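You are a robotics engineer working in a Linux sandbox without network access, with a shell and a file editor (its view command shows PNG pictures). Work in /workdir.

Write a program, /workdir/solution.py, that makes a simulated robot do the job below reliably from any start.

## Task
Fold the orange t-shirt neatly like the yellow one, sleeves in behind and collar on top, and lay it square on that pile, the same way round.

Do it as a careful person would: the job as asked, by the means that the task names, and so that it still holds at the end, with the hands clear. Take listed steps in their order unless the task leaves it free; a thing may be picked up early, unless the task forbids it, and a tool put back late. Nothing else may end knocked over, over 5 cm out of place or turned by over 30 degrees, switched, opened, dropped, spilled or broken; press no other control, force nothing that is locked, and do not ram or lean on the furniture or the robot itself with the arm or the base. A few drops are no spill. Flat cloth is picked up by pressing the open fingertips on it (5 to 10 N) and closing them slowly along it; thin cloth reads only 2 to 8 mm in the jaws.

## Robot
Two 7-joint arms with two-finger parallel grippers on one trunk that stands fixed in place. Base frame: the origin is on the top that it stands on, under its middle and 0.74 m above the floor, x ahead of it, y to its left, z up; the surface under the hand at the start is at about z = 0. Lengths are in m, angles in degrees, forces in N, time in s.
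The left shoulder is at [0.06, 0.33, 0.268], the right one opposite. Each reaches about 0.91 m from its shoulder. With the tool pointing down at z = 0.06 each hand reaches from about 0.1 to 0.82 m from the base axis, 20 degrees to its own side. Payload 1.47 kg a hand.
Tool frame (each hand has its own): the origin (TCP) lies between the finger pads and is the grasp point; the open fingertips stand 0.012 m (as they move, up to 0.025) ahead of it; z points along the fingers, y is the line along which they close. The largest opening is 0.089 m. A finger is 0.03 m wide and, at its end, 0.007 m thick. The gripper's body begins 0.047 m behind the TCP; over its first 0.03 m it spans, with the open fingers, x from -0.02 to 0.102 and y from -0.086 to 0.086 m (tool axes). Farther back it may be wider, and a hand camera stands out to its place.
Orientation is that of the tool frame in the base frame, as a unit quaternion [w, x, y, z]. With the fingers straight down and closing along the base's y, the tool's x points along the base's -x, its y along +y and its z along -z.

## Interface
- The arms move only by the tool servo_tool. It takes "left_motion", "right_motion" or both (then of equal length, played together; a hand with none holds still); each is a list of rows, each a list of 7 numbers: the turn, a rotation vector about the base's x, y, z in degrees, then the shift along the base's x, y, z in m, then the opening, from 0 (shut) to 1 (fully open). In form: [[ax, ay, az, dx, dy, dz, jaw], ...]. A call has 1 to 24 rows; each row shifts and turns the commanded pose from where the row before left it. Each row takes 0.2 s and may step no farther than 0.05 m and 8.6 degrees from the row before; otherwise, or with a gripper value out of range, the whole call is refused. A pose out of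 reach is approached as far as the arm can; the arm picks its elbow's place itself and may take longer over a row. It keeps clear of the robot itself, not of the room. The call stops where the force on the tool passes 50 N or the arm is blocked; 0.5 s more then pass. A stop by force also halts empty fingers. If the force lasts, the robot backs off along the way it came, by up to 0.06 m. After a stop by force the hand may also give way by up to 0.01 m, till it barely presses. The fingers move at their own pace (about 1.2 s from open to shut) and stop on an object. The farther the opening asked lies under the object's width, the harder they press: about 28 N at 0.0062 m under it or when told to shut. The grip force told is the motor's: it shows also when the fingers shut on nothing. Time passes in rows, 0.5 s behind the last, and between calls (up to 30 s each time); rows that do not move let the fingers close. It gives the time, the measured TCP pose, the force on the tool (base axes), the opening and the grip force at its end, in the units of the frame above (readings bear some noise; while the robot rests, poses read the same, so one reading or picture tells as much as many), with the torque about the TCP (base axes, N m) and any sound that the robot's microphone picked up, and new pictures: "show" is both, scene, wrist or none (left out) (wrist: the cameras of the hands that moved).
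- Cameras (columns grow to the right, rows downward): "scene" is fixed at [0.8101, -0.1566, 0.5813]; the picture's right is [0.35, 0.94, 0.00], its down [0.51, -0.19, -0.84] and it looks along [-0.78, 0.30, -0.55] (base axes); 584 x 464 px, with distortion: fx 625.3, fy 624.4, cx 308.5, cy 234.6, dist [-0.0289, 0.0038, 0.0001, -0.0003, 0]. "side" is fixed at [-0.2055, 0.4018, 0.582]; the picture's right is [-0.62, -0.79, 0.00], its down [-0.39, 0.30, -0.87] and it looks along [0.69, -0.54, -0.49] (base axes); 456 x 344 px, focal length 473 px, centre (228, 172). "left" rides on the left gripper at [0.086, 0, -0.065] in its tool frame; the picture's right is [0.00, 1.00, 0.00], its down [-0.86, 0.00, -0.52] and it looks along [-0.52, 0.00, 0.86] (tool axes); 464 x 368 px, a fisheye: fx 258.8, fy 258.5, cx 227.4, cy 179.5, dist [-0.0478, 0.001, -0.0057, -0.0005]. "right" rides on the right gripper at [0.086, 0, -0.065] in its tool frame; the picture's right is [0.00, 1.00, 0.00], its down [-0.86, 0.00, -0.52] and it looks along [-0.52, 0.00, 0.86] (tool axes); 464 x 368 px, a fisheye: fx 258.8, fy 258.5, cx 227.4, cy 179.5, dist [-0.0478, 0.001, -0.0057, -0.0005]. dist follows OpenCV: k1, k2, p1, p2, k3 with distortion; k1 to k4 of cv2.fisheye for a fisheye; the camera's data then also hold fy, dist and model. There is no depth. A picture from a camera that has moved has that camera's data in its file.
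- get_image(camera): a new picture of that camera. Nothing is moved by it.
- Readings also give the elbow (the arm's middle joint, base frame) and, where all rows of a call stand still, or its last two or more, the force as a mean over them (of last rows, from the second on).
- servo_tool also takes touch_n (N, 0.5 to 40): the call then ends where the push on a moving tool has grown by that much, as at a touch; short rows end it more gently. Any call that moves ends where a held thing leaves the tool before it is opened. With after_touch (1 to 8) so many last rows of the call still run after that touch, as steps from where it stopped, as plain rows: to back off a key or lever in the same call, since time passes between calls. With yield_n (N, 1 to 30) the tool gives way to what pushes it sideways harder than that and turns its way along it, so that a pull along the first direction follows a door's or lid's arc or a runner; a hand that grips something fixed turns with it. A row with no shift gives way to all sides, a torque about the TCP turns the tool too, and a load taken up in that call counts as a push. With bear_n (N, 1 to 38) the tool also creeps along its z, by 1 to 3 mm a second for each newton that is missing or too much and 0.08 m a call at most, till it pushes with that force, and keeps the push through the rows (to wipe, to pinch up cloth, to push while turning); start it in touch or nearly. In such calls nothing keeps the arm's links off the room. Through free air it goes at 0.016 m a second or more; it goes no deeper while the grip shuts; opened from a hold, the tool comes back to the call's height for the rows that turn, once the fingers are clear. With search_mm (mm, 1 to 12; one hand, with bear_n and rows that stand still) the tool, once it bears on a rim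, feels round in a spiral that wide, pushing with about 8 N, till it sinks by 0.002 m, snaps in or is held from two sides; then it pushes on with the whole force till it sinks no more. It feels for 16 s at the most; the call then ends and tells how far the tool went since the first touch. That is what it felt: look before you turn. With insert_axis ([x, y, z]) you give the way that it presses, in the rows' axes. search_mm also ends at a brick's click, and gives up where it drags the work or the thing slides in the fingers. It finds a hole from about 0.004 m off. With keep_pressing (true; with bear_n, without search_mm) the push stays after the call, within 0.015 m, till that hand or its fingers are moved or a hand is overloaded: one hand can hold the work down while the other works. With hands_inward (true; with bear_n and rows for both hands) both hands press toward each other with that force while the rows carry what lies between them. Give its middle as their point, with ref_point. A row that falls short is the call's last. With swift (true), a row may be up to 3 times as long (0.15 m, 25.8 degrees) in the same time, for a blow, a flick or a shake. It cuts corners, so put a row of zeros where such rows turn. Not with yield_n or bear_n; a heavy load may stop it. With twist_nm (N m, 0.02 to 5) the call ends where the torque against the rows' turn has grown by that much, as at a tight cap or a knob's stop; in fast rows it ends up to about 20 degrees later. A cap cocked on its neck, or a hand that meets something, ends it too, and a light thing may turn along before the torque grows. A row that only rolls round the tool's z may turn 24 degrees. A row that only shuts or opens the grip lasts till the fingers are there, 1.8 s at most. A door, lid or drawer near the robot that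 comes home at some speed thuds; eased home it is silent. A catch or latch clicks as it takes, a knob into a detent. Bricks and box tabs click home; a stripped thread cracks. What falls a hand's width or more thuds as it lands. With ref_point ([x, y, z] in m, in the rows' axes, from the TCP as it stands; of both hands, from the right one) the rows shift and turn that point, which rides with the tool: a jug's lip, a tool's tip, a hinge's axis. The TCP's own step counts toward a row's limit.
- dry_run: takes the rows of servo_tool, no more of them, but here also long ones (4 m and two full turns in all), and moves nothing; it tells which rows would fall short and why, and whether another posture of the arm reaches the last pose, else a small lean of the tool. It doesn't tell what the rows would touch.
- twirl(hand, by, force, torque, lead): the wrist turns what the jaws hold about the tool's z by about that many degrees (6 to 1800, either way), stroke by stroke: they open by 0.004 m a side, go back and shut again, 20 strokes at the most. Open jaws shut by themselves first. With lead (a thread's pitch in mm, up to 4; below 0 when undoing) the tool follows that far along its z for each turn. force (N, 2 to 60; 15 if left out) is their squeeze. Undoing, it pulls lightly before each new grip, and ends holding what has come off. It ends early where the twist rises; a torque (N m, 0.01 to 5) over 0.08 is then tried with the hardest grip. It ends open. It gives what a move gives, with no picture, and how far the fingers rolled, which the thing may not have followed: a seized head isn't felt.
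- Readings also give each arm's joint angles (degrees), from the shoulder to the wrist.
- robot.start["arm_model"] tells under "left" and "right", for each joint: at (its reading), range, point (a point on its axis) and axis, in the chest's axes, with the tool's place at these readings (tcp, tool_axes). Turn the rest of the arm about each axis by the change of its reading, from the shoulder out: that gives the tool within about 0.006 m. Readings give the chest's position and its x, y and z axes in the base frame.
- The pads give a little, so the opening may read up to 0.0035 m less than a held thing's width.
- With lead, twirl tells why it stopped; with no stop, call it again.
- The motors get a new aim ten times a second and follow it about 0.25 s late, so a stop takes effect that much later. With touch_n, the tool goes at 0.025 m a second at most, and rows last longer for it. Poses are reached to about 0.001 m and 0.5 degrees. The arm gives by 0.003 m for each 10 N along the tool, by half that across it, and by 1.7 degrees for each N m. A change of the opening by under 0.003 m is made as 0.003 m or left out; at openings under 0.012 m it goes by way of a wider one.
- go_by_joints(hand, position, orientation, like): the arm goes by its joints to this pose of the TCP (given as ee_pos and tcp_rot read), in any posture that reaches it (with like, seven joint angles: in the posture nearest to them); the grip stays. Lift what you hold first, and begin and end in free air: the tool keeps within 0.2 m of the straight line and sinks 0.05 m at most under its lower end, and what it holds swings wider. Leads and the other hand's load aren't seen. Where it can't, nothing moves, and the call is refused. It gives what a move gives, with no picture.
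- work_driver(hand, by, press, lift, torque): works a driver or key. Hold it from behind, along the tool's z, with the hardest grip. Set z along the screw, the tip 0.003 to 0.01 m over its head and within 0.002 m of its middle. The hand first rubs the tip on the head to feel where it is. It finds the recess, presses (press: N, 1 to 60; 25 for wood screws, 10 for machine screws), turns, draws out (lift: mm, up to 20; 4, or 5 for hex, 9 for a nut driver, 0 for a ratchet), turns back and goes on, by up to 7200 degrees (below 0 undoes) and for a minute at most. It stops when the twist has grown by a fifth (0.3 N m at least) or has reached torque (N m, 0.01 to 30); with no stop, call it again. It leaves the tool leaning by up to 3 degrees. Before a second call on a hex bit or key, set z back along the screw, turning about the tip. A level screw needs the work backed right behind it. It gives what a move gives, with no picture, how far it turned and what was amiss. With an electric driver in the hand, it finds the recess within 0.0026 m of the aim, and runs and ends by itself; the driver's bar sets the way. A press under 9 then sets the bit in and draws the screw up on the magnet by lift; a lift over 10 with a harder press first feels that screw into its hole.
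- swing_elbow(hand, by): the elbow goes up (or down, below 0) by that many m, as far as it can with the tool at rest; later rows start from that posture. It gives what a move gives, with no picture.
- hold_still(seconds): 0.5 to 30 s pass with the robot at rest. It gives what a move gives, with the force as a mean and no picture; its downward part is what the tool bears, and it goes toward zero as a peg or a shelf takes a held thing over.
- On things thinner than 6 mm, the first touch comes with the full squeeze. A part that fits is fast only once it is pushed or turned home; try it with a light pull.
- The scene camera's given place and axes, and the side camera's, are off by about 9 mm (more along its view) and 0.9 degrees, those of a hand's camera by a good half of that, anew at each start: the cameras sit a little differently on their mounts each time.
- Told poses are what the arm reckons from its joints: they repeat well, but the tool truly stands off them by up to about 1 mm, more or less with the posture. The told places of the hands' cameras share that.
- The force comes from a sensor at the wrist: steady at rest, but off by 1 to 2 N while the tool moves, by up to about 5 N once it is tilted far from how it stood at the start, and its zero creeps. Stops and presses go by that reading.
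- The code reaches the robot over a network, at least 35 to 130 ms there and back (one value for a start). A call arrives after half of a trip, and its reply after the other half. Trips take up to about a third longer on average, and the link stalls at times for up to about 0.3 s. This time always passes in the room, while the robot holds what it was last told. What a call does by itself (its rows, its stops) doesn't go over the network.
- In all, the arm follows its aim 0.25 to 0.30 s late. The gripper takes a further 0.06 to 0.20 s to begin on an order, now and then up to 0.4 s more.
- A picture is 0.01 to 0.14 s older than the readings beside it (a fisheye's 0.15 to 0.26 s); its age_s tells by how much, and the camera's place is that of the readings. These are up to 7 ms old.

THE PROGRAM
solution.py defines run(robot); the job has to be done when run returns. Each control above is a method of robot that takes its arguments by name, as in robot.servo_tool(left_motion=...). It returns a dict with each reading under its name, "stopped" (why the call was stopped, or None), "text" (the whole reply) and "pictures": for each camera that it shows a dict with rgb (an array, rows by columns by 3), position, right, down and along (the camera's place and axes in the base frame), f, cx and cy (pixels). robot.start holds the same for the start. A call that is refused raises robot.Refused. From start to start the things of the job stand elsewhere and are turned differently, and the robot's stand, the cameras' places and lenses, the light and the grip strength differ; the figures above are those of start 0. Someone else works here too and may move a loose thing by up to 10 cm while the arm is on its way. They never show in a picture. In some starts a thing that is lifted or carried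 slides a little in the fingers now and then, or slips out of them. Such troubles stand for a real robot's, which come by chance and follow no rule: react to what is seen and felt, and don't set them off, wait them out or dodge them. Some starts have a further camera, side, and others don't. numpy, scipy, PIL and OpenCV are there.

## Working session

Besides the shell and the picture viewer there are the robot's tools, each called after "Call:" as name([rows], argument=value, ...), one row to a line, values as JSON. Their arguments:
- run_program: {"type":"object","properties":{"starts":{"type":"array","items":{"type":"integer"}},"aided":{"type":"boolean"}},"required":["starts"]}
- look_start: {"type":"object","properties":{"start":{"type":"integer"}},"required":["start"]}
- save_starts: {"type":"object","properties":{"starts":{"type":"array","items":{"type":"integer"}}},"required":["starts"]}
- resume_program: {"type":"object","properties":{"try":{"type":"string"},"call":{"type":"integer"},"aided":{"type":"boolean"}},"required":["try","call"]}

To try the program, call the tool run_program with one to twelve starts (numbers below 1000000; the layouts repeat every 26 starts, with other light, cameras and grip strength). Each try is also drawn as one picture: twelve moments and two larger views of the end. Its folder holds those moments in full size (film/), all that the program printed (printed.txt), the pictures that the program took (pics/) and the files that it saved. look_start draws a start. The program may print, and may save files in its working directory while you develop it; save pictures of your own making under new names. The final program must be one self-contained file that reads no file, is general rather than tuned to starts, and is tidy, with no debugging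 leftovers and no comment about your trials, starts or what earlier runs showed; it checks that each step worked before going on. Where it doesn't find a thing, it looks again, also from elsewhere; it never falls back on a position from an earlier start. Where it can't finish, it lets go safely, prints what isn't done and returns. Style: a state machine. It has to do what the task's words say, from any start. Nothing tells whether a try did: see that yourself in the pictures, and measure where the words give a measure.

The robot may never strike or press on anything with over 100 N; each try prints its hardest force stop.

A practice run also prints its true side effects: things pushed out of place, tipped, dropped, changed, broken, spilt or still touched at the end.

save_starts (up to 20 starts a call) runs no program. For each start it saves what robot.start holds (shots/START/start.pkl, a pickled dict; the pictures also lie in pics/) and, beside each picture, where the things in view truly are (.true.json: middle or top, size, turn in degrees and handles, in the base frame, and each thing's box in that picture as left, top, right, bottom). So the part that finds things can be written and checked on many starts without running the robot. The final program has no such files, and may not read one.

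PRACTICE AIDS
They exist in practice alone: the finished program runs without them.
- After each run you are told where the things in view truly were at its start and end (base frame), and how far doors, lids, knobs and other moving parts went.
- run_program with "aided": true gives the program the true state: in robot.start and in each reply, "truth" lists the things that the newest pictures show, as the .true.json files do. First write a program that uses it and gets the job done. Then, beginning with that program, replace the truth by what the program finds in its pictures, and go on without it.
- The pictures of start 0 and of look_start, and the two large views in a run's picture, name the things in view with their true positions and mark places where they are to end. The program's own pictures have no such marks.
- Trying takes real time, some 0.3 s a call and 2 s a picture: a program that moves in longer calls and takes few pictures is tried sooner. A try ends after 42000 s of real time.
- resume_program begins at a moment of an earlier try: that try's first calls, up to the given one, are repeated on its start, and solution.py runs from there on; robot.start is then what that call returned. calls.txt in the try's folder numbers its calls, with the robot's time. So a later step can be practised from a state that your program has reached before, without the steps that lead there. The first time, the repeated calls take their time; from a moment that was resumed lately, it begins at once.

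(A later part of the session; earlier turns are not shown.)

```bash
cd /workdir; cat src/9_job.py
```

```text
# --------------------------------------------------------------------------------------- the job

MOST_HANGS = 7
MOST_SETBACKS = 6
MOST_LANDINGS = 1
MOST_TOWS = 4  # in the course of one folding
SLIMNESS = 0.025  # by so much the shirt is folded narrower than the pile, since it spreads as it is moved
HEM_SLACK, SLEEVE_SLACK = -0.009, 0.009  # how far short of its mirror image a corner or a sleeve is put down


class Job:
    """A state machine: each state checks what the last one left, does one step and names the state to follow."""

    def __init__(self, robot):
        self.arms = Arms(robot)
        self.eyes = Eyes(self.arms)
        self.hands = Hands(self.arms, self.eyes)
        self.pile = self.pile_top = self.planner = self.shape = self.fit = None
        self.piece = None  # the frame of the partly folded shirt
        self.tows = []  # the ways to pull it to a better place, and the state to go on with there
        self.stuck = False  # whether the arms could not go on with it where it lies
        self.history = []  # the grips of the hangs since the shirt was last in disorder
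        self.gripped = None  # the frame at which the last hang ended
        self.laid = None  # the direction in which it should have left the shirt
        self.folded = []  # its sides that are folded in
        self.hangs = self.towings = self.landings = self.setbacks = self.snags = 0
        self.undone = "the shirt is not folded and not on the pile"
        self.random = np.random.default_rng(1)

    def prepare(self):
        """Find the shirt and the pile, and trim the cameras."""
        self.arms.rise(0.38)
        self.eyes.survey()
        room = self.eyes.room
        self.eyes.calibrate((room.middle(room.shirt) + room.middle(room.pile)) / 2)
        return self.gauge

    def gauge(self):
        """Feel how high the pile is."""
        self.eyes.survey()
        room = self.eyes.room
        places = room.grid.xy[room.grid.grown(room.pile, -0.05)]
        if not len(places):
            raise Setback("the pile is not to be seen")
        self.pile_top = self.hands.feel(places[::len(places) // 6 + 1])
        log("felt", self.pile_top)  #DEV
        if self.pile_top < 0.008:
            raise Setback("the pile was not where it had been seen")
        return self.inspect

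    def take_stock(self):
        """Map the room anew, and measure the pile unless the shirt covers it where it stood."""
        self.eyes.survey(self.pile)
        if not self.eyes.room.pile_covered:
            self.pile = self.eyes.pile(self.pile_top)
        self.eyes.room.add_pile(self.pile)
        if not (self.planner and self.planner.holds_for(self.eyes.room, self.pile)):
            self.planner = Planner(self.eyes.room, self.pile)

    def inspect(self):
        """Tell whether the shirt lies flat and face down, at a place where it can be folded."""
        self.take_stock()
        room = self.eyes.room
        before, middle = self.shape, room.middle(room.shirt)
        self.shape = self.eyes.shirt(middle, 0.005 + room.height(middle))
        if self.snags and before and norm(self.shape.middle - before.middle) > 0.03:
            self.history, self.laid = [], None
        self.fit = fit = self.shape.fit(self.laid)
        keep("look", shape_image(self.shape, fit))  #DEV
        stash("look", self.shape, fit=(fit.frame, fit.scale), room={k: v.astype(np.float16) if getattr(v, "dtype", 0) == np.float32 else v for k, v in vars(self.eyes.room).items() if k != "space" or not self.hangs}, pile=(self.pile.frame, self.pile.width, self.pile.length))  #DEV
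        log("fit", fit.frame, fit.scale, fit.score, fit.cover, np.array(fit.sleeves) * 1e4, "print", self.shape.shows_print, np.array([v for k, v in sorted(fit.parts.items())]).round(1), "foldcost", self.planner.fold_cost(fit.frame)[0])  #DEV
        if self.lies_flat() and not self.shape.shows_print:
            if self.planner.suits(fit.frame):
                self.folded, self.history, self.laid, self.towings, self.stuck = [], [], None, 0, False
                return self.fold_side
            self.planner.shun(fit.frame)
        if self.hangs >= MOST_HANGS:
            return None
        return self.spread if self.snags < 2 else self.fetch

    def lies_flat(self):
        return self.fit.is_flat(max(0.83 - 0.02 * self.history.count("hem"), 0.74))

    def grips(self):
        """Pairs of places to hang the shirt by: the kind of grip, the places, and a doubt."""
        shape, fit = self.shape, self.fit
        in_vain = 0 if self.lies_flat() else len(list(itertools.takewhile("hem".__eq__, self.history[::-1])))
        if fit.shows_hem():
            corners = on_table(fit.frame, np.array([1, -1]) * HANGS["hem"][0][0] * fit.scale[0], -0.01)
            yield "hem", [shape.inside(corner, EDGE_INSET) for corner in corners], 12 * in_vain
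        if fit.shows_shoulders():
            corners = on_table(fit.frame, np.array([1, -1]) * 0.13, 0.362 * fit.scale[1])
            yield "shoulders", [shape.inside(corner, 0.012) for corner in corners], 16
        if self.history:
            edges = [(a, b, doubt + 60 * max(0.35 + in_frame(self.gripped, (a + b) / 2)[1], 0)) for a, b, doubt in shape.edges()]
            for a, b, doubt in sorted(edges, key=lambda edge: edge[2])[:4 + 2 * self.snags]:
                ends = a + 0.017 * unit(b - a), b + 0.017 * unit(a - b)
                yield "edge", [shape.inside(end, EDGE_INSET + 0.002) for end in ends], 5 + doubt + 30 * (fit.score > 0.7)
        tips = [shape.inside(corner, 0.015) for corner in shape.corners()]
        pairs = sorted(itertools.combinations(tips, 2), key=lambda pair: -norm(pair[0] - pair[1]))
        for rank, (a, b) in enumerate(pairs[:4 + 3 * self.snags]):
            yield "tips", [a, b], 50 + 5 * rank + 30 * (fit.score > 0.7)

    def hang_plans(self):
        """Ways to hang and lay the shirt, the most promising first."""
        room, planner, face = self.eyes.room, self.planner, -1 if self.shape.shows_print else 1
        options = []
        for (grip, places, doubt), (side, turns) in itertools.product(self.grips(), HOLDS):
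            pick = pair_at(*places[::side], PINCH_Z + room.height(places))
            strained = least_cost(room, [[pair_stance(pick, turns, 1.0)]], (1.0,), HANG_CARE)[0]
            if pick[4] < 0.06 or strained >= BLOCKED:
                continue
            doubt += strained + 400 * room.height(places) + self.random.uniform(0, 8 * self.snags)
            sides, choices = (((side * face, -side * face), planner.choices(side * face, turns)) if GRIPS[grip] == "hem"
                              else ((1, -1), planner.blind_choices(turns)))
            for laid_side, costs in zip(sides, choices):
                options += [(doubt + costs[place], grip, pick, laid_side, turns, planner.frames[place])
                            for place in planner.best_places(costs)]
        for cost, grip, pick, side, turns, frame in sorted(options, key=lambda option: option[0]):
            course = planner.course(frame, GRIPS[grip], side)
            over = np.r_[(2 * pick[:2] + course[0, :2]) / 3, course[0, 2], (2 * pick[3] + course[0, 3]) / 3, pick[4]]
            yield *self.hands.hanging(cost, pick, over, course, turns), grip

    def spread(self):
        """Hang the shirt from both hands and lay it out again."""
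        grip, course = self.hands.hang(self.hang_plans())
        self.gripped = np.r_[course[-1, :2], bearing((course[-1] - course[0])[:2])]
        self.laid = None if grip == "edge" else self.gripped[2] + 180 * (grip == "hem")
        self.history.append(grip)
        self.hangs, self.snags = self.hangs + 1, 0
        return self.inspect

    def fetch(self):
        """Where both hands cannot get at the shirt, pull it to the roomiest place with one."""
        shape, room, frames = self.shape, self.eyes.room, self.planner.frames
        if not len(frames):
            raise Setback("there is no room to spread the shirt")
        middles = on_table(frames, 0, 0.21)
        goal = middles[np.argmin(self.planner.cramped(frames) + 20 * norm(middles - (0.38, 0)))]
        tips = [shape.inside(corner, 0.015) for corner in shape.corners()]
        start = max(tips, key=lambda tip: min(room.grid.read(room.floor, tip), 0.1) + self.random.uniform(0, 0.03))
        self.hangs, self.snags, self.history, self.laid = self.hangs + 1, 0, [], None
        self.hands.drag([(np.r_[start, PINCH_Z + room.height(start)], np.r_[goal + 0.1 * unit(goal - start), 0.06], 0.3)])
        return self.inspect

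    def side_shows(self, side):
        """Look at the spread shirt again, and tell whether the sleeve on this side still lies out."""
        self.shape = self.eyes.shirt(on_table(self.fit.frame, 0, 0.21))
        self.fit = fit = self.shape.refined(self.fit.frame, self.fit.scale, self.folded)
        log("side", fit.frame, fit.scale, fit.score, np.array(fit.sleeves) * 1e4, "extents", [[round(1000 * self.shape.reach(fit.frame, s, u - 0.01, u + 0.01)) for u in (0.02, 0.08, 0.14, 0.2, 0.26, 0.32, 0.36)] for s in (1, -1)], in_frame(fit.frame, self.shape.rim)[1].min(), in_frame(fit.frame, self.shape.rim)[1].max())  #DEV
        self.piece = fit.frame
        keep("flap", shape_image(self.shape, fit))  #DEV
        stash("flap", self.shape, fit=(fit.frame, fit.scale))  #DEV
        return fit.score > 0.5 and self.shape.reach(fit.frame, side, 0.25, 0.33) > BODY_HALF - 0.01

    def inward(self, side, place, slack):
        """The move that takes the cloth at a place over the line along which this side is to be folded."""
        start = self.shape.inside(place, EDGE_INSET + 0.001)
        across, along = in_frame(self.fit.frame, start)
        if -side in self.folded:
            first = np.median([self.shape.reach(self.fit.frame, -side, u, u + 0.02) for u in np.arange(0.04, 0.34, 0.03)])
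            slack += np.clip(self.pile.width - SLIMNESS - 2 * first, -0.016, 0.016)
        end = on_table(self.fit.frame, side * (self.pile.width + slack) - across, along)
        log("flap", side, across, along, "to", in_frame(self.fit.frame, end)[0])  #DEV
        return np.r_[start, PINCH_Z + self.eyes.room.height(start)], np.r_[end, LAY_Z + 0.002], 0.38 * norm(end - start)

    def sleeve_moves(self, side):
        """Moves that fold the sleeve in, each with a doubt: the farther from its end the grip, the greater."""
        frame, rim = self.fit.frame, self.shape.rim
        along = in_frame(frame, rim)[1]
        cuff = self.shape.tip(heading(frame[2] + side * 80), rim[(along > 0.25) & (along < 0.33)])
        return [(doubt, self.inward(side, on_table([*cuff, frame[2]], -side * back, aside), SLEEVE_SLACK))
                for back, aside, doubt in ((0, 0, 0), (0, 0.025, 5), (0, -0.025, 5), (0.04, 0, 12))]

    def fold_side(self):
        """Take a corner of the hem and the sleeve above it, and fold that side over onto the back."""
        side = -self.folded[0] if self.folded else 1
        if not self.side_shows(side):
            return self.inspect
        reach = self.shape.reach(self.fit.frame, side, 0.01, 0.05)
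        if reach < BODY_HALF - 0.025:
            return self.inspect
        corner = self.inward(side, on_table(self.fit.frame, side * reach, 0.019), HEM_SLACK)
        try:
            self.hands.fold([(doubt, [corner, sleeve]) for doubt, sleeve in self.sleeve_moves(side)], FLAP_CARE)
        except OutOfReach:
            self.hands.drag([corner], folding=True)
            self.folded.append(side)
            return self.fold_sleeve
        self.folded.append(side)
        return self.halve if len(self.folded) == 2 else self.fold_side

    def fold_sleeve(self):
        """Where there is no room for both hands, one folds the sleeve in after the corner."""
        side = self.folded[-1]
        if not self.side_shows(side):
            return self.inspect
        self.hands.drag([move for _, move in self.sleeve_moves(side)[:3]], folding=True)
        return self.halve if len(self.folded) == 2 else self.fold_side

    def halve(self):
        """Fold the hem up to the shoulders."""
        shape = self.eyes.shirt(on_table(self.piece, 0, 0.21), 0.01)
        box = Box(shape, self.piece[2])
        length = box.length + box.proud[0]
        log("strip", box.frame, box.width, box.length, box.fill, box.proud, "extents", [[round(1000 * shape.reach(box.frame, s, u - 0.01, u + 0.01)) for u in (0.02, 0.08, 0.14, 0.2, 0.26, 0.32, 0.36)] for s in (1, -1)])  #DEV
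        keep("strip", shape_image(shape, box=box))  #DEV
        stash("strip", shape, frame=box.frame)  #DEV
        if not self.promising(box, BODY_LENGTH):
            return self.inspect
        if self.worth_towing(box.frame, BODY_LENGTH, self.planner.strip_cost):
            return self.tow_strip
        crease = length - self.pile.length - 0.008
        across = np.array([side * max(shape.reach(box.frame, side, 0.01, 0.04) - 0.016, 0.062) for side in (1, -1)])
        starts, ends = (on_table(box.frame, across, along) for along in (0.008, min(2 * crease - 0.008, length - 0.03)))
        self.hands.fold([(0, [(np.r_[start, PINCH_Z + 0.002], np.r_[end, 0.05], 0.135) for start, end in zip(starts, ends)])],
                        PACKET_CARE / 2)
        self.piece, self.stuck = np.r_[on_table(box.frame, 0, crease), box.frame[2]], False
        return self.stack

    def worth_towing(self, frame, length, cost_of):
        """Whether a partly folded shirt had better be pulled elsewhere; if so, note the best ways."""
        here = BLOCKED if self.stuck else min(cost_of(frame[None])[0], BLOCKED)
        if here < 2 * TOW_COST or self.towings >= MOST_TOWS:
            return False
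        costs, courses = self.planner.tow_costs(frame[None], length, cost_of)[:, 0], list(tow_courses(length))
        self.tows = [(costs[k], placed(frame[None], courses[k])[0]) for k in np.argsort(costs)[:6] if costs[k] < here]
        log("tows", here, np.sort(costs)[:6].round())  #DEV
        return bool(self.tows)

    def tow_strip(self):
        """Pull the shirt by its hem to where both hands can halve it."""
        self.towings += 1
        self.piece, self.stuck = self.hands.tow(self.tows, 0.008, 0.4), False
        return self.halve

    def tow_packet(self):
        """Pull the halved shirt by its folded edge to where both hands can take it to the pile."""
        self.towings += 1
        self.piece, self.stuck = self.hands.tow(self.tows, 0.016, 0.55), False
        return self.stack

    def promising(self, box, length):
        """Whether a partly folded shirt, meant to be this long, can still turn out neat."""
        return (-0.045 < box.width - self.pile.width < 0.03 and abs(box.length - length) < 0.045
                and box.proud[1:].max() < 0.03 and box.fill > 0.9)

    def stack(self):
        """Take the folded shirt by its folded edge and turn it over onto the pile."""
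        self.take_stock()
        shape = self.eyes.shirt(on_table(self.piece, 0, 0.11), 0.012)
        box = Box(shape, self.piece[2])
        log("packet", box.frame, box.width, box.length, box.fill, box.proud)  #DEV
        keep("packet", shape_image(shape, box=box))  #DEV
        stash("packet", shape, frame=self.piece)  #DEV
        if not self.promising(box, self.pile.length):
            return self.inspect
        if self.worth_towing(box.frame, PACKET_LENGTH, self.planner.packet_cost):
            return self.tow_packet
        half, plans = max(box.width / 2 - 0.016, 0.062), []
        for side, turns in CLOSE_HOLDS:
            pick = pair_on(box.frame, side * half, 0.016, PINCH_Z + 0.006)
            course = self.pile.landing(-side, half)
            plans.append(self.hands.hanging(0, pick, pair_on(box.frame, side * half, 0.09, course[0, 2]), course, turns))
        self.hands.carry(plans)
        self.landings += 1
        return self.check

    def check(self):
        """Measure the shirt against the pile under it; if it is not neat, begin again."""
        pile = self.pile
        shape = self.eyes.shirt(pile.middle, pile.top + 0.01)
        box = Box(shape, pile.frame[2])
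        across, along = in_frame(pile.frame, shape.rim)
        beyond = np.array([along.max() - pile.length, across.max() - pile.width / 2, -along.min(), -across.min() - pile.width / 2])
        motif = np.array(in_frame(box.frame, shape.print_cells if shape.shows_print else shape.cells))
        flaws = {"it stands out over the pile": beyond.max() > 0.014,
                 "it lies short of the pile's edge": (beyond - np.maximum(box.proud - pile.box.proud, 0)).min() < -0.022,
                 "its size is not the pile's": abs(beyond[:2] + beyond[2:]).max() > 0.021,
                 "a part of it sticks out": (box.proud - (0.004, 0, 0, 0)).max() > 0.014,
                 "it is not square": abs(wrap(box.frame[2] - pile.frame[2])) > 5 or box.fill < 0.95,
                 "its collar is not on top in the middle": (not shape.shows_print or motif[1].mean() > 0.08
                                                            or abs(motif[0].min() + motif[0].max()) > 0.04)}
        self.undone = "; ".join(flaw for flaw, found in flaws.items() if found)
        log("result", np.array(in_frame(self.pile.frame, box.frame[:2])), wrap(box.frame[2] - self.pile.frame[2]), box.width, box.length, box.fill, box.proud, "beyond", beyond, "motif", (motif[0].min() + motif[0].max()) / 2, motif[1].mean(), self.undone or "NEAT")  #DEV
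        keep("result", shape_image(shape, box=self.pile))  #DEV
        stash("result", shape, pile=dict(frame=pile.frame, width=pile.width, length=pile.length))  #DEV
        if not self.undone or self.landings >= MOST_LANDINGS:
            return None
        self.undone = "the shirt is not folded and not on the pile"
        return self.inspect

    def let_go(self):
        """Lower what the hands hold, open them and lift them clear."""
        arms = self.arms
        shut = [hand for hand in (0, 1) if arms.jaws[hand] < 0.05]
        if shut:
            low = arms.poses.copy()
            low[shut, 2] = np.minimum(low[shut, 2], 0.1)
            leg = between(arms.poses, low, 12)
            arms.move([leg[:max(np.cumprod(strain(self.eyes.room, leg) < 2 * BLOCKED).sum(), 1)]])
            arms.grip(shut, (0.4, 0.4))
        arms.rise(0.14)

    def after_setback(self, state, setback):
        """The state to go on with. A step that looks before it acts is tried again, unless it is out of reach."""
        self.let_go()
        self.setbacks += 1
        if self.setbacks > MOST_SETBACKS:
            self.undone += f" ({setback})"
            return None
        if state in (self.spread, self.fetch):
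            self.snags += 1
            return self.inspect
        if state in (self.tow_strip, self.tow_packet):
            return self.halve if state == self.tow_strip else self.stack
        if isinstance(setback, OutOfReach) and state in (self.halve, self.stack) and not self.stuck:
            self.stuck = True
        elif isinstance(setback, OutOfReach) and state in (self.fold_side, self.fold_sleeve, self.halve, self.stack):
            self.planner.shun(self.fit.frame)
            return self.inspect
        return state

    def run(self):
        state = self.prepare
        while state:
            log("STATE", state.__name__, self.arms.reading["time_s"])  #DEV
            try:
                state = state()
            except Setback as setback:
                log("SETBACK", setback)  #DEV
                state = self.after_setback(state, setback)
        print("Not done: " + self.undone if self.undone else "The shirt lies folded on the pile.")


def run(robot):
    Job(robot).run()
```

```bash
cd /workdir; cat src/8_hands.py src/7_eyes.py
```

```text
# ------------------------------------------------------------------------------- handling cloth

FINGER_HALF_WIDTH = 0.015
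WIDEST = {"hem": 0.15, "blind": 0.18}  # half the distance to which the hands part to draw the shirt taut
TRAILING_LEAN = 20.0  # as cloth is put down the fingers point back along it, so that its end falls flat


def by_fingertips(leg, hands):
    """The leg shifted so that leaning fingers meet the table where upright ones would."""
    leg = leg.copy()
    for hand in hands:
        closing, ahead = heading(leg[:, hand, 3] + 90), heading(leg[:, hand, 3])
        roll, pitch = (np.radians((leg[:, hand, 4:] * axis).sum(-1)) for axis in (closing, ahead))
        leg[:, hand, :2] -= TIP * np.sin(roll)[:, None] * closing
        leg[:, hand, 2] += TIP * (np.cos(np.hypot(roll, pitch)) - 1) + 0.8 * FINGER_HALF_WIDTH * abs(np.sin(pitch))
    return leg


def arc(start, end, height, count=13):
    """Rows from start to end, with z in the third column going over an arc of this height."""
    angles = np.linspace(0, np.pi, count)
    rows = start + np.outer((1 - np.cos(angles)) / 2, end - start)
    rows[:, 2] += height * np.sin(angles)
    return rows


def trailing(way, count):
    return -TRAILING_LEAN * np.outer(np.clip(np.linspace(-0.5, 1.2, count), 0, 1), unit(way))


class Hands:
    """The ways to take up cloth and put it down."""

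    def __init__(self, arms, eyes):
        self.arms, self.eyes = arms, eyes
        self.random = np.random.default_rng(2)

    def choose(self, plans, care=0.0, hands_of=lambda plan: (0, 1)):
        """Of plans (cost, legs, levels, ...) in rising cost, the one that the arms can follow best, eased."""
        room, plans = self.eyes.room, iter(plans)
        for _ in range(5):
            tried = []
            for plan in itertools.islice(plans, 8):
                path, worst = eased_path(room, plan[1], plan[2], hands_of(plan), care=care)
                tried.append((plan[0] + worst, len(tried), worst, path, plan))
                if min(tried)[0] < plan[0] + 2:
                    break
            log("choose", np.array([(t[4][0], t[2]) for t in tried]).round().astype(int).tolist()) if tried else 0  #DEV
            for rank, (_, _, worst, path, plan) in enumerate(sorted(tried)):
                if worst < BLOCKED:
                    self.arms.get_ready(room, path[0][0], 45, 0.09)
                    others = variations(room, path, plan[2], hands_of(plan), self.random, care)
                    for legs in itertools.chain([path], itertools.islice(others, 12 * (rank < 2))):
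                        legs = [by_fingertips(leg, hands_of(plan)) for leg in legs]
                        if self.can_follow(legs):
                            return legs, plan
        raise OutOfReach("the arms cannot make this move")

    def can_follow(self, path):
        return any(self.arms.in_reach(approach + path) for approach in self.arms.routes(self.eyes.room, path[0][0])[:2])

    def ranked(self, plans, care):
        """The hopeful plans, in the order of their costs and of the burdens where they take up and put down the cloth."""
        ends = [[plan[1][leg][-1] for plan in plans] for leg in (0, -1)]
        costs = least_cost(self.eyes.room, [ends], (1.0, 0.0), care) + [plan[0] for plan in plans]
        return [plans[index] for index in np.argsort(costs)[:12] if costs[index] < 3.5 * BLOCKED]

    def pinch(self, hands, down, opening):
        """Go down this leg, press the open fingertips on the cloth and close them."""
        arms = self.arms
        arms.travel(self.eyes.room, down[0], jaw=opening)
        free = arms.pushes
        arms.move([down], hands=hands, stride=0.02, touch_n=9)
        if norm((arms.poses - down[-1])[:, :2]).max() > 0.015:
            raise Setback("a hand fell short")
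        for hand in hands:
            if arms.poses[hand, 2] > PINCH_Z + 0.014 and arms.pushes[hand] < free[hand] + 3:
                lower = arms.poses.copy()
                lower[hand, 2] = PINCH_Z + 0.004
                arms.move([lower[None]], hands=(hand,), stride=0.004, touch_n=4)
        arms.grip(hands, (opening, opening / 2, 0), bear_n=7)
        if not self.holds(hands):
            raise Setback("the fingers caught no cloth")

    def holds(self, hands):
        return self.arms.widths[list(hands)].min() > EMPTY

    def put_down(self, hands, leg, way, opening=0.35, stride=0.045):
        """Carry the cloth along the leg, let go and draw the fingers off it."""
        self.arms.follow([leg], hands=hands, stride=stride)
        held = self.holds(hands)
        self.arms.grip(hands, (opening, opening))
        away = np.repeat(self.arms.poses[None], 2, 0)
        for hand in hands:
            away[:, hand, :3] += np.c_[np.outer((0.018, 0.03), unit(way)), (0.015, 0.07)]
        self.arms.move([away[:1], away[1:]], hands=hands, stride=0.025)
        if not held:
            raise Setback("the cloth slipped from the fingers")

    def alone(self, courses, level, tilt=0.0):
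        """The hand that can best follow one of these courses while the other keeps aside, its legs and that course.

        A course is a cost and rows of points; a fourth column gives the bearing along which the jaws close.
        """
        room, plans = self.eyes.room, []
        for (cost, rows), hand in itertools.product(courses, (0, 1)):
            xy, middle = rows[:, :2], rows[len(rows) // 2]
            if len(middle) > 3:
                yaws = [rows[:, 3] - middle[3] + wrist_yaw(hand, middle[:2], middle[3] + turn) for turn in (90, -90)]
            else:
                yaws = [bearing(xy - SHOULDERS[hand, :2]) + turn for turn in (180, 130, 230)]
            for yaw in yaws:
                twist = stance(hand, xy, rows[:, 2], yaw, tilt, level)[2, 3] - yaw[2]
                poses = stance(hand, xy, rows[:, 2], yaw + twist, tilt, level)
                legs = [np.stack([poses, np.tile(aside, (len(poses), 1))][::1 - 2 * hand], 1)
                        for aside in parking(room, 1 - hand)]
                costs = [strain(room, leg).max() for leg in legs]
                leg = legs[np.argmin(np.round(costs))]
                plans.append((cost + min(costs) / 20 + abs(twist) / 10, [leg[:3], leg[3:]], [1, level[3:]], rows, hand))
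        path, (*_, rows, hand) = self.choose(sorted(plans, key=lambda plan: plan[0]), hands_of=lambda plan: plan[-1:])
        return hand, path, rows

    def drag(self, moves, folding=False):
        """Take the cloth with one hand and carry it over an arc, by one of these moves (start, end, height)."""
        courses = [np.r_[between(raised(start, 0.05), start, 3), arc(start, end, height)] for start, end, height in moves]
        way, count = (moves[0][1] - moves[0][0])[:2], len(courses[0]) - 3
        if folding:
            courses = [np.c_[rows, np.full(len(rows), bearing(way))] for rows in courses]
        hand, (down, over), _ = self.alone([(0, rows) for rows in courses], np.r_[1, 1, 1, np.linspace(1, 0, count)],
                                           np.r_[np.zeros((3, 2)), trailing(way, count)])
        self.pinch((hand,), down, 0.4)
        self.put_down((hand,), over, way, stride=0.03)

    def tow(self, options, inset, opening):
        """Pull a folded piece by the middle of its near end, along one of these courses of frames; give the last frame."""
        courses = []
        for cost, frames in options:
            rows = np.c_[on_table(frames, 0, inset), np.full(len(frames), PINCH_Z + 0.007), frames[:, 2]]
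            courses.append((cost, np.r_[between(raised(rows[0], 0.05), raised(rows[0], -0.005), 3), rows]))
        level = np.r_[1, 1, 1, np.linspace(1, 0, len(options[0][1]))]
        hand, (down, along), rows = self.alone(courses, level)
        log("tow", hand, rows[3], rows[-1])  #DEV
        self.pinch((hand,), down, opening)
        self.put_down((hand,), along, -heading(rows[-1, 3]), stride=0.012)
        return np.r_[rows[-1, :2] - inset * heading(rows[-1, 3]), rows[-1, 3]]

    def feel(self, places):
        """The height of what lies at one of these places, by a light touch of the shut fingertips."""
        arms = self.arms
        hand, (down, _), _ = self.alone([(0, between([*xy, 0.17], [*xy, 0.11], 6)) for xy in places], np.ones(6))
        arms.travel(self.eyes.room, down[0], jaw=0.0)
        deep = down[-1:].copy()
        deep[:, hand, 2] -= 0.11
        arms.move([down], hands=(hand,), touch_n=3) or arms.move([deep], hands=(hand,), stride=0.002, touch_n=3)
        lean = np.radians(norm(arms.poses[hand, 4:]))
        height = arms.poses[hand, 2] - TIP * np.cos(lean) - FINGER_HALF_WIDTH * np.sin(lean)
        arms.move([down[:1]], jaw=0.4, hands=(hand,))
        return height

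    def fold(self, options, care):
        """Take the cloth with both hands and fold it over, by one of these options: a doubt and two moves."""
        room, plans = self.eyes.room, []
        way = sum(end - start for start, end, _ in options[0][1])[:2]
        for (doubt, moves), (order, turns) in itertools.product(options, HOLDS):
            points = np.stack([arc(*move) for move in moves[::order]], 1)
            level = np.linspace(1, 0, len(points))
            over = pair_at(points[:, 0, :2], points[:, 1, :2], 0.0)
            over[:, 2], over[:, 3] = points[..., 2].mean(1), wrap(over[:, 3], over[0, 3])
            legs = [pair_stance(between(raised(over[0], 0.05), over[0], 3), turns, 1.0),
                    pair_stance(over, turns, level, trailing(way, len(over)))]
            legs[1][..., 2] = points[..., 2]
            legs[0][..., 2] += legs[1][0, :, 2] - over[0, 2]
            plans.append((doubt, legs, [1, level]))
        (down, over), _ = self.choose(self.ranked(plans, care), care)
        self.pinch((0, 1), down, 0.4)
        self.put_down((0, 1), over, way, stride=0.03)

    def hanging(self, cost, pick, over, course, turns):
        """The plan to take cloth up at the pair pose pick, lift it by way of over, and lay it along the course."""
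        room = self.eyes.room
        up = np.r_[between(pick, over, 7)[:-1], between(over, np.r_[course[0, :4], pick[4]], 7)]
        level = np.clip(np.linspace(1, -2, len(up)), 0, 1)
        legs = [pair_stance(between(raised(pick, 0.05), pick, 3), turns, 1.0), pair_stance(up, turns, level),
                self.laying_leg(course, turns)]
        swept = np.concatenate([between(*leg[:, :2], 5) for leg in legs[1][3:]])
        cost += tightness(room.grid.read(room.tall, swept).min() + 0.01, 0.12, 4)
        return cost, legs, [1, level, 0], course, turns

    @staticmethod
    def laying_leg(course, turns):
        return pair_stance(course, turns, 0.0, trailing(course[-1, :2] - course[0, :2], len(course)))

    def stretch(self, most):
        """Part the hands till the cloth between them is taut; give half their distance."""
        arms = self.arms
        line = arms.poses[0, :2] - arms.poses[1, :2]
        outward = np.zeros((2, 6))
        outward[:, :2] = np.outer((1, -1), unit(line))
        leg = arms.poses + np.arange(0, max(most - norm(line) / 2, 0.001), 0.0025)[:, None, None] * outward
        leg = leg[:max(np.cumprod(strain(self.eyes.room, leg) < BLOCKED).sum(), 1)]
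        stopped = arms.move([leg], hands=(0, 1), stride=0.0025, touch_n=3) if len(leg) > 1 else None
        if stopped:
            arms.move([(arms.poses - 0.002 * outward)[None]], hands=(0, 1))
        tips = arms.poses[:, :3] + TIP * attitude(arms.poses).apply([0, 0, 1])
        return norm(tips[0] - tips[1]) / 2

    def hang(self, plans):
        """Hang the shirt from both hands, draw it taut and lay it out; give the grip and the course taken."""
        (down, up, lay), (*_, course, turns, grip) = self.choose(plans, HANG_CARE)
        log("hang", grip, "pick", down[-1, :, :2].ravel(), "start", course[1], "end", course[-1], turns)  #DEV
        self.pinch((0, 1), down, 0.4)
        self.arms.follow([up], hands=(0, 1))
        if self.holds((0, 1)):
            taut = self.stretch(WIDEST[GRIPS[grip]])
            log("taut", taut)  #DEV
            for half in np.linspace(taut, min(taut, course[0, 4]), 3):
                leg = self.laying_leg(np.c_[course[:, :4], np.full(len(course), half)], turns)
                (leg,), worst = eased_path(self.eyes.room, [leg], [0], start=self.arms.poses, care=HANG_CARE)
                leg = by_fingertips(leg, (0, 1))
                if worst < BLOCKED and self.arms.in_reach([leg]):
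                    lay = leg
                    break
        self.put_down((0, 1), lay, course[-1, :2] - course[0, :2])
        return grip, course

    def carry(self, plans):
        """Lift the folded shirt by its folded edge, let it come to rest and lay it down slowly."""
        (down, up, lay), (*_, course, turns) = self.choose(self.ranked(plans, PACKET_CARE), PACKET_CARE)
        log("hang packet", "pick", down[-1, :, :2].ravel(), "start", course[0], "end", course[-1], turns)  #DEV
        self.pinch((0, 1), down, 0.55)
        self.arms.follow([up], hands=(0, 1), stride=0.03)
        self.arms.robot.hold_still(seconds=1.0)
        self.put_down((0, 1), lay, course[-1, :2] - course[0, :2], stride=0.02)


# ------------------------------------------------------------------------------ going to look

STATIONS = ((0.36, 0.16), (0.42, 0.45))  # of the left camera; the right one stands opposite
FAR_STATIONS = ((0.62, 0.2), (0.2, 0.7))


class Eyes:
    """The hands' cameras, and the map of the room that they give."""

    def __init__(self, arms):
        self.arms = arms
        self.room = Room()
        self.trims = np.zeros((2, 2))

    def view(self, hand):
        reply = self.arms.robot.get_image(camera=HANDS[hand])
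        return View(reply["pictures"][HANDS[hand]], self.trims[hand])

    def go_to(self, poses):
        self.arms.get_ready(self.room, poses, 100, 0.25)
        self.arms.travel(self.room, poses, jaw=1.0)

    def survey(self, known_pile=None):
        """Map the room, from farther out too if the shirt or the pile does not show."""
        views = []
        for stations in (STATIONS, FAR_STATIONS):
            for x, y in stations:
                poses = np.array([eye_pose(hand, np.array([x, side * y])) for hand, side in enumerate((1, -1))])
                self.go_to(poses)
                views += [self.view(hand) for hand in (0, 1)]
            self.room = Room(views, known_pile)
            keep("room", room_image(self.room)) if x > 0.4 else 0  #DEV
            if self.room.shirt.any() and self.room.pile.any():
                return
        raise Setback("the shirt or the pile is not to be seen")

    def look(self, hand, xy, turn=180.0):
        options = np.array([[eye_pose(hand, xy, turn), aside][::1 - 2 * hand] for aside in parking(self.room, 1 - hand)])
        self.go_to(options[np.argmin(strain(self.room, options).round())])
        return self.view(hand)

    def looks(self, xy):
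        """Views of a place from above, the best first."""
        hands = np.argsort(abs(norm(xy - SHOULDERS[:, :2]) - 0.48))
        for turn, hand in itertools.product((180.0, 110.0, 250.0), hands):
            try:
                yield self.look(int(hand), xy, turn)
            except Setback:
                continue

    def calibrate(self, xy):
        """Trim each camera by turning it over an easy spot from which it sees this place."""
        grid = Grid(xy - 0.45, xy + 0.45, 0.004)
        known = self.room.grid.read(self.room.allowed.astype(float), grid.xy) > 0.99
        turns = (90.0, 180.0, 270.0)
        for hand in (0, 1):
            def awkwardness(spot):
                poses = np.array([eye_pose(hand, spot, turn) for turn in turns])
                return arm_strain(self.room, hand, poses)[0].max() + 20 * norm(spot - xy)

            spot = min(SHOULDERS[hand, :2] + 0.46 * heading(np.arange(-60, 61, 6)), key=awkwardness)
            self.trims[hand] = camera_trim([self.look(hand, spot, turn) for turn in turns], grid, known)
        log("trims", self.trims.ravel())  #DEV

    def outline(self, xy, z, mask_of, least_area):
        """The outline of a thing round xy at this height, from as many views as it takes to see it whole."""
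        grid = Grid(xy - 0.42, xy + 0.42, 0.002)
        allowed = self.room.grid.read(self.room.allowed.astype(float), grid.xy) > 0.5
        colours = None
        for view in self.looks(xy):
            first = view if colours is None else first  #DEV
            seen = view.from_above(grid, z)
            colours = colours.completed(seen) if colours else seen
            mask = mask_of(grid, colours, allowed)
            if mask.sum() * grid.cell ** 2 > least_area and colours.seen[grid.grown(mask, 0.008)].all():
                shape = Outline(grid, mask, colours.green)
                shape.view, shape.z = first, z  #DEV
                return shape
        raise Setback("a shirt does not show whole")

    def shirt(self, xy, z=0.005):
        shape = self.outline(xy, z, shirt_mask, 0.008)
        return shape if norm(shape.middle - xy) < 0.07 else self.outline(shape.middle, z, shirt_mask, 0.008)

    def pile(self, top):
        """The pile. Its collar is at the end where the neck makes a notch in the yellow shirt's outline."""
        shape = self.outline(self.room.middle(self.room.pile), top - 0.011, yellow_mask, 0.02)
        longest = np.linalg.svd(shape.cells - shape.middle, full_matrices=False)[2][0]
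        box = Box(shape, bearing(longest), 25)
        along = in_frame(box.frame, shape.notches())[1]
        ends = [(along < 0.03).sum(), (along > box.length - 0.03).sum()]
        if ends[0] > ends[1]:
            box = Box(shape, box.frame[2] + 180, 2)
        keep("pile", shape_image(shape, box=box))  #DEV
        log("pile", box.middle, wrap(box.frame[2]), box.width, box.length, "z", top, "ends", np.array(ends), "fill", box.fill, box.proud)  #DEV
        return Pile(box, top)
```

```bash
cd /workdir; cat src/1_geometry.py src/2_model.py
```

```text
"""Spread the crumpled orange t-shirt, fold it like the yellow one and lay it on that pile.

A pose of a hand is [x, y, z, yaw, tilt_x, tilt_y]: the fingers point down, turned by yaw (at 0 the
camera is toward -x), and then swing toward the tilt vector by its length. A frame on the table is
[x, y, direction]; places in it are given across (to the left) and along. Metres and degrees.
"""
import itertools

import cv2
import numpy as np
from scipy import ndimage, optimize
from scipy.spatial.transform import Rotation


class Setback(Exception):
    """A step did not work; the job goes on from a fresh look."""


class OutOfReach(Setback):
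    """The arms cannot make a move; nothing has been touched."""


# ------------------------------------------------------------------------------------ geometry

def norm(v):
    return np.linalg.norm(v, axis=-1)


def unit(v):
    return v / (norm(v)[..., None] + 1e-12)


def heading(angle):
    return np.stack([np.cos(np.radians(angle)), np.sin(np.radians(angle))], -1)


def bearing(v):
    return np.degrees(np.arctan2(v[..., 1], v[..., 0]))


def wrap(angle, middle=0.0):
    return (angle - middle + 180) % 360 - 180 + middle


def between(a, b, count):
    return np.linspace(np.asarray(a, float), np.asarray(b, float), count)


def portions(rows, most):
    return np.array_split(rows, len(rows) // most + 1)


def raised(pose, by):
    return pose + np.eye(pose.shape[-1])[2] * by


def on_table(frame, across, along):
    frame = np.asarray(frame, float)
    return (frame[..., :2] + np.asarray(across)[..., None] * heading(frame[..., 2] + 90)
            + np.asarray(along)[..., None] * heading(frame[..., 2]))


def in_frame(frame, xy):
    frame = np.asarray(frame, float)
    offset = xy - frame[..., :2]
    return (offset * heading(frame[..., 2] + 90)).sum(-1), (offset * heading(frame[..., 2])).sum(-1)


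class Grid:
    """A raster over a part of the table, x down its rows and y along its columns."""

    def __init__(self, low, high, cell):
        self.low, self.cell = np.asarray(low, float), cell
        self.xy = np.stack(np.meshgrid(*(np.arange(a, b, cell) for a, b in zip(low, high)), indexing="ij"), -1)

    def read(self, field, xy):
        index = np.moveaxis((np.asarray(xy) - self.low) / self.cell, -1, 0)
        return ndimage.map_coordinates(field, index.reshape(2, -1), order=1, mode="nearest").reshape(index.shape[1:])

    def distance(self, mask):
        """Distance to the mask, below zero inside it."""
        outside, inside = (cv2.distanceTransform(m.astype(np.uint8), cv2.DIST_L2, cv2.DIST_MASK_PRECISE)
                           for m in (~mask, mask))
        return np.clip(np.where(mask, 0.5 - inside, outside - 0.5) * self.cell, -1, 1)

    def grown(self, mask, by):
        return self.distance(mask) < by

    def opened(self, mask, by):
        return self.grown(self.grown(mask, -by), by) & mask


# ----------------------------------------------------------------------------- model of the arms

HANDS = ("left", "right")
SHOULDERS = np.array([[0.06, 0.33, 0.268], [0.06, -0.33, 0.268]])
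UPPER_ARM, FOREARM, HAND_LENGTH, WRIST_OFFSET = 0.298, 0.351, 0.247, 0.076
LEAST_REACH, EASY_REACH = 0.13, 0.615  # from the shoulder to the wrist
LEAST_RADIUS = (0.1, 0.135)  # from the column under the shoulder to the fingers, if they lean at it or past it
WRIST_RANGE = ((-5.0, 343.0), (17.0, 365.0))  # of the yaw, counted from the hand's bearing at its shoulder
MOST_TWIST = 30.0
MOST_PITCH = 33.0
HAND_BALLS = np.array([  # x, y, z in the tool frame, and radius
    [0, 0, 0.002, 0.023], [0, 0.03, -0.05, 0.03], [0, -0.03, -0.05, 0.03],
    [0, 0.02, -0.11, 0.04], [0, -0.02, -0.11, 0.04], [-0.042, 0, -0.11, 0.028],
    [0.088, 0, -0.068, 0.025], [0.055, 0, -0.11, 0.02], [0, 0, -0.17, 0.045], [0, 0, -0.24, 0.052]])
ARM_RADII = np.array([0.08, 0.075, 0.085, 0.09, 0.075])  # wrist, forearm twice, elbow, upper arm
RADII = np.r_[HAND_BALLS[:, 3], ARM_RADII]
BARE_RADII = np.r_[HAND_BALLS[:, 3], ARM_RADII - (0.018, 0.012, 0.01, 0, 0)]  # without what the arms keep between them
STRAY_RADII = BARE_RADII + np.r_[np.zeros(len(HAND_BALLS)), 0, 0.01, 0.025, 0.03, 0]  # the arm places its elbow itself
POST = ((0, 0, 0.03, 0.03, 0.06), (-0.01, 0, 0.1, 0.7, 0.035))  # upright rods: x, y, lowest and highest z, radius
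COLUMNS = [((x, y, 0.04, 0.2, 0.055), (x, y, 0.28, 0.28, 0.085)) for x, y, _ in SHOULDERS]
# Evenly scattered changes of a pose: a twist, a lean away from the shoulder and a lean sideways.
LEANS = ((np.outer(np.arange(96), (0.8192, 0.671, 0.5497)) + (0.5, 0.25, 0.5)) % 1 - (0.5, 0.25, 0.5)) * (80, 64, 76)
BLOCKED = 100.0


def tool_axes(poses):
    """The tool's x, y and z for rows of poses."""
    lean, toward = np.radians(norm(poses[:, 4:]))[:, None], unit(poses[:, 4:])
    level = np.stack([-heading(poses[:, 3]), heading(poses[:, 3] + 90)], 1)
    share = (level * toward[:, None]).sum(-1)
    swung = np.dstack([level + (share * (np.cos(lean) - 1))[..., None] * toward[:, None], share * np.sin(lean)])
    return np.concatenate([swung, np.c_[toward * np.sin(lean), -np.cos(lean)][:, None]], 1)


def attitude(poses):
    return Rotation.from_matrix(tool_axes(np.atleast_2d(poses)).transpose(0, 2, 1))


def wrist_yaw(hand, xy, yaw):
    """The same yaw, counted so that it lies in the range of the wrist."""
    return wrap(yaw, bearing(xy - SHOULDERS[hand, :2]) + np.mean(WRIST_RANGE[hand]))


def stance(hand, xy, z, yaw, tilt=0.0, level=0.0):
    """Poses at these places, leant and twisted no more than the arm needs to get there.

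    At level 1 the hand leans only about its closing line, so that both fingertips meet the table.
    """
    xy = np.atleast_2d(xy)
    out = xy - SHOULDERS[hand, :2]
    radius, radial, rise = norm(out), unit(out), z - SHOULDERS[hand, 2]
    lever, skew = np.hypot(HAND_LENGTH, WRIST_OFFSET), np.arctan2(WRIST_OFFSET, HAND_LENGTH)
    span = np.hypot(radius, rise)
    stretch = (span ** 2 + lever ** 2 - EASY_REACH ** 2) / (2 * span * lever)
    least = np.degrees(np.arctan2(rise, radius) + np.arcsin(np.clip(stretch, -1, 1)) - skew)
    most = np.degrees(np.arcsin(np.clip((radius - 0.17) / lever, -1, 1)) - skew)
    tilt = tilt + np.zeros_like(xy)
    given = (tilt * radial).sum(-1)
    more = np.maximum(np.minimum(given, most), least) - given

    low, high = WRIST_RANGE[hand]
    turn = yaw - bearing(out)
    askew = wrap(2 * turn) / 2
    free = np.degrees(np.arccos(np.clip(abs(np.maximum(np.minimum(0, most), least)) / MOST_PITCH, 0, 1)))
    wanted = np.clip(turn - level * (askew - np.clip(askew, -free, free)), low + 12, high - 12)
    yaw = yaw + np.clip(wanted - turn, -MOST_TWIST, MOST_TWIST)

    ahead = heading(yaw)
    share = (ahead * radial).sum(-1)
    pitch = np.clip((tilt * ahead).sum(-1) + more * share / np.maximum(share ** 2, 0.2), -MOST_PITCH, MOST_PITCH)
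    level = np.reshape(level, (-1, 1))
    tilt = (1 - level) * (tilt + more[:, None] * radial) + level * pitch[:, None] * ahead
    return np.c_[xy, z + np.zeros(len(xy)), yaw, tilt]


def pair_stance(pairs, turns, level=0.0, tilt=0.0):
    """Poses of both hands for rows of [x, y, z, bearing from the right hand to the left, half their distance].

    The jaws close across the line between the hands; turns gives each hand's yaw from it in half turns.
    """
    pairs = np.atleast_2d(pairs)
    line = heading(pairs[:, 3])
    apart = np.interp(pairs[:, 4:], (0.075, 0.14), (11, 0))
    dodge = np.interp(pairs[:, 4:], (0.058, 0.09), (13, 0))
    faces_camera = (turns[1] == 1, turns[0] == 0)
    return np.stack([stance(hand, pairs[:, :2] + side * pairs[:, 4:] * line, pairs[:, 2], pairs[:, 3] + 180 * turns[hand],
                            tilt - side * (apart + dodge * faces_camera[hand]) * line, level)
                     for hand, side in enumerate((1, -1))], 1)


def twists(poses):
    """How far the jaws are twisted from closing across the line between the hands."""
    return wrap(2 * (poses[..., 3] - bearing(poses[:, :1, :2] - poses[:, 1:, :2]))) / 2


def distortion(poses):
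    return ((twists(poses) / 30) ** 2).sum(-1)


def pair_at(left, right, z):
    return np.stack([*np.moveaxis((left + right) / 2, -1, 0), np.full(left.shape[:-1], z),
                     wrap(bearing(left - right), 90), norm(left - right) / 2], -1)


def arm_balls(hand, poses):
    """Middles of the balls that cover the hand and the arm, and the distance from shoulder to wrist."""
    axes = tool_axes(poses)
    shoulder, along = SHOULDERS[hand], axes[:, 2]
    flange = poses[:, :3] - HAND_LENGTH * along
    back = unit((shoulder - poses[:, :3]) * [1, 1, 0])
    wrist = flange + WRIST_OFFSET * unit(back - along * (back * along).sum(-1, keepdims=True))
    span, way = norm(wrist - shoulder), unit(wrist - shoulder)
    foot = np.clip((span ** 2 + UPPER_ARM ** 2 - FOREARM ** 2) / (2 * span), -UPPER_ARM, UPPER_ARM)
    elbow = (shoulder + foot[:, None] * way
             + np.sqrt(UPPER_ARM ** 2 - foot ** 2)[:, None] * unit([0, 0, 1] - way * way[:, 2:]))
    arm = np.stack([wrist, (2 * wrist + elbow) / 3, (wrist + 2 * elbow) / 3, elbow, (elbow + shoulder) / 2], 1)
    grip = poses[:, None, :3] + HAND_BALLS[:, :3] @ axes
    return np.concatenate([grip, arm], 1).astype(np.float32), span


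def ball_gaps(balls, others):
    squares = (balls ** 2).sum(-1)[..., :, None] + (others ** 2).sum(-1)[..., None, :] - 2 * balls @ np.swapaxes(others, -1, -2)
    return np.sqrt(np.maximum(squares, 0)) - (RADII[:, None] + RADII).astype(np.float32)


def rod_gap(balls, rods):
    """The least gap between rods and the first so many balls of an arm."""
    xs, ys, zs = np.moveaxis(balls, -1, 0)
    gaps = np.min([np.sqrt((xs - x) ** 2 + (ys - y) ** 2 + (zs - np.clip(zs, low, high)) ** 2) - radius
                   for x, y, low, high, radius in np.array(rods, np.float32)], 0)
    return (gaps - RADII[:balls.shape[-2]]).min(-1)


def tightness(gap, ample, weight=1.0):
    """0 with ample room, the weight where the room ends, BLOCKED and more beyond that."""
    return weight * np.clip(1 - gap / ample, 0, 3) ** 2 + BLOCKED * (gap < 0) * (1 - np.maximum(gap / ample, -2))


def arm_strain(room, hand, poses):
    """How awkward these poses are for one arm, and its balls."""
    balls, span = arm_balls(hand, poses)
    low, high = WRIST_RANGE[hand]
    out = poses[:, :2] - SHOULDERS[hand, :2]
    turn = poses[:, 3] - bearing(out)
    least_radius = np.interp(abs((poses[:, 4:] * heading(bearing(out) + 90)).sum(-1)), (0, 15), LEAST_RADIUS)
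    strain = (tightness(UPPER_ARM + FOREARM - 0.008 - span, 0.03) + tightness(span - LEAST_REACH, 0.05, 3)
              + tightness(norm(out) - least_radius, 0.05, 3) + tightness(np.minimum(turn - low, high - turn), 30, 3)
              + tightness(rod_gap(balls, POST + COLUMNS[1 - hand]) - 0.005, 0.06, 2)
              + tightness(rod_gap(balls[:, :len(HAND_BALLS)], COLUMNS[hand]) - 0.005, 0.04)
              + tightness(room.tall_gap(balls, STRAY_RADII) - 0.005, 0.06, 2)
              + tightness(room.low_gap(balls, BARE_RADII), 0.01)
              + (norm(poses[:, 4:]) / np.interp(poses[:, 2], (0.04, 0.3), (30, 60))) ** 2)
    return strain, balls


def crowding(balls, others):
    """How awkward it is that the arms with these balls are so near to each other."""
    gaps, above_wrist = ball_gaps(balls, others), len(HAND_BALLS) + 1
    elbow_room = np.minimum(gaps[..., above_wrist:, :].min((-1, -2)), gaps[..., above_wrist:].min((-1, -2)))
    return tightness(gaps.min((-1, -2)), 0.04) + tightness(elbow_room - 0.015, 0.13, 10)


def strain(room, poses):
    """How awkward these poses (rows by hands by 6) are for both arms together."""
    (left, left_balls), (right, right_balls) = (arm_strain(room, hand, poses[:, hand]) for hand in (0, 1))
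    return left + right + crowding(left_balls, right_balls)


def burden(room, poses, care=0.0):
    """The strain of poses of any shape. Care is the weight given to keeping the cloth between the hands straight."""
    parts = portions(poses.reshape(-1, 2, 6), 2000)
    return np.concatenate([strain(room, part) + care * distortion(part) for part in parts]).reshape(poses.shape[:-2])


def leant(poses, changes, level):
    """Poses twisted and leant further, but kept level as far as asked."""
    poses = np.concatenate([poses[..., :3] + 0 * changes, poses[..., 3:] + changes], -1)
    ahead = heading(poses[..., 3])
    pitch = np.clip((poses[..., 4:] * ahead).sum(-1, keepdims=True), -MOST_PITCH, MOST_PITCH)
    poses[..., 4:] += level * (pitch * ahead - poses[..., 4:])
    return poses


def leanings(room, hand, poses, level):
    """The strain and the balls of one arm in each of these poses, changed by each of the LEANS."""
    outward = np.c_[np.zeros((len(poses), 2)), bearing(poses[:, :2] - SHOULDERS[hand, :2])][:, None]
    changes = np.dstack([np.tile(LEANS[:, 0], (len(poses), 1)), on_table(outward, LEANS[:, 2], LEANS[:, 1])])
    costs, balls = arm_strain(room, hand, leant(poses[:, None], changes, level).reshape(-1, 6))
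    return costs.reshape(-1, len(LEANS)), balls.reshape(-1, len(LEANS), *balls.shape[1:])


def relieved(room, poses, level, care):
    """The burdens of poses after each hand in turn has taken the best of the LEANS."""
    result, rows, own, balls = np.full(len(poses), 9 * BLOCKED), np.arange(len(poses)), [], []
    for hand in (0, 1):
        costs, middles = leanings(room, hand, poses[rows, hand], level)
        costs = costs + care * ((twists(poses[rows])[:, hand, None] + LEANS[:, 0]) / 30) ** 2
        free = costs.min(1) < BLOCKED
        own = [part[free] for part in (*own, np.where(costs < BLOCKED, costs, 9 * BLOCKED))]
        rows, balls = rows[free], [part[free] for part in (*balls, middles)]
        if not len(rows):
            return result
    each, best = np.arange(len(rows)), own[1].argmin(1)
    for hand in (0, 1, 0):
        costs = own[hand] + own[1 - hand][each, best, None] + crowding(balls[hand], balls[1 - hand][each, best, None])
        best = costs.argmin(1)
    result[rows] = costs.min(1)
    return result


def eased(room, legs, count, hands=(0, 1), level=0.0, fixed=0, care=0.0, rounds=14, samples=160):
    """Twist and lean the hands along each leg so that the arms have more room; give the legs and their worst burdens.

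    The change passes through count evenly spaced knots, of which the first fixed ones stay as they are.
    """
    rows = np.arange(legs.shape[1])
    blend = np.maximum(1 - abs(np.linspace(0, count - 1, len(rows))[:, None] - np.arange(count)), 0)[:, fixed:]
    level = np.broadcast_to(level, len(rows))
    free = np.isin((0, 1), hands)[:, None]

    def varied(changes, rows):
        changes = np.einsum("nk,lskhc->lsnhc", blend[rows], changes)
        return leant(legs[:, None, rows], changes * free, level[rows, None, None] * free)

    def costs(changes):
        burdens = burden(room, varied(changes, np.unique(np.linspace(0, rows[-1], 3 * count - 2).round().astype(int))), care)
        return burdens.max(-1) + burdens.mean(-1) + ((changes * free / [30, 60, 60]) ** 2).sum((3, 4)).mean(-1)

    random = np.random.default_rng(0)
    best = middle = np.zeros((len(legs), 1, count - fixed, 2, 3))
    spread = np.full_like(best, 18.0)
    for _ in range(rounds if costs(best).max() > 2 else 0):
        noise = random.standard_normal((samples, *best.shape[2:]))
        tries = np.concatenate([best, np.clip(middle + spread * noise, -45, 45)], 1)
        elite = np.take_along_axis(tries, np.argsort(costs(tries))[:, :samples // 10 + 2, None, None, None], 1)
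        best, middle = elite[:, :1], elite.mean(1, keepdims=True)
        spread = 0.6 * elite.std(1, keepdims=True) + 0.4 * spread
    result = varied(best, rows)[:, 0]
    return result, burden(room, result, care).max(-1)


def eased_path(room, legs, levels, hands=(0, 1), start=None, care=0.0):
    """Ease legs one after another, each beginning as the one before ends; give them and the worst strain."""
    path, worst = [], 0.0
    for leg, level in zip(legs, levels):
        if start is not None:
            leg = leg.copy()
            leg[..., 3:] += np.linspace(1, 0, len(leg))[:, None, None] * (start - leg[0])[:, 3:]
        (leg,), (most,) = eased(room, leg[None], *((2, hands, level, 0) if start is None else (3, hands, level, 1)), care)
        path.append(leg)
        worst, start = max(worst, most), leg[-1]
        if worst >= BLOCKED:
            break
    return path, worst


def variations(room, path, levels, hands, random, care=0.0):
    """Paths in which the hands lean a little otherwise than in this one, as far as the model leaves room."""
    poses, ends = np.concatenate(path), np.cumsum([len(leg) for leg in path])[:-1]
    level = np.concatenate([np.broadcast_to(level, len(leg)) for leg, level in zip(path, levels)])
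    free = np.isin((0, 1), hands)[:, None]
    for _ in range(300):
        changes = random.normal(0, (4, 11, 11), (2, 2, 3)) * (random.uniform(size=(2, 2, 1)) < 0.6)
        varied = leant(poses, between(*changes, len(poses)) * free, level[:, None, None] * free)
        if burden(room, varied, care).max() < BLOCKED:
            yield np.split(varied, ends)
```

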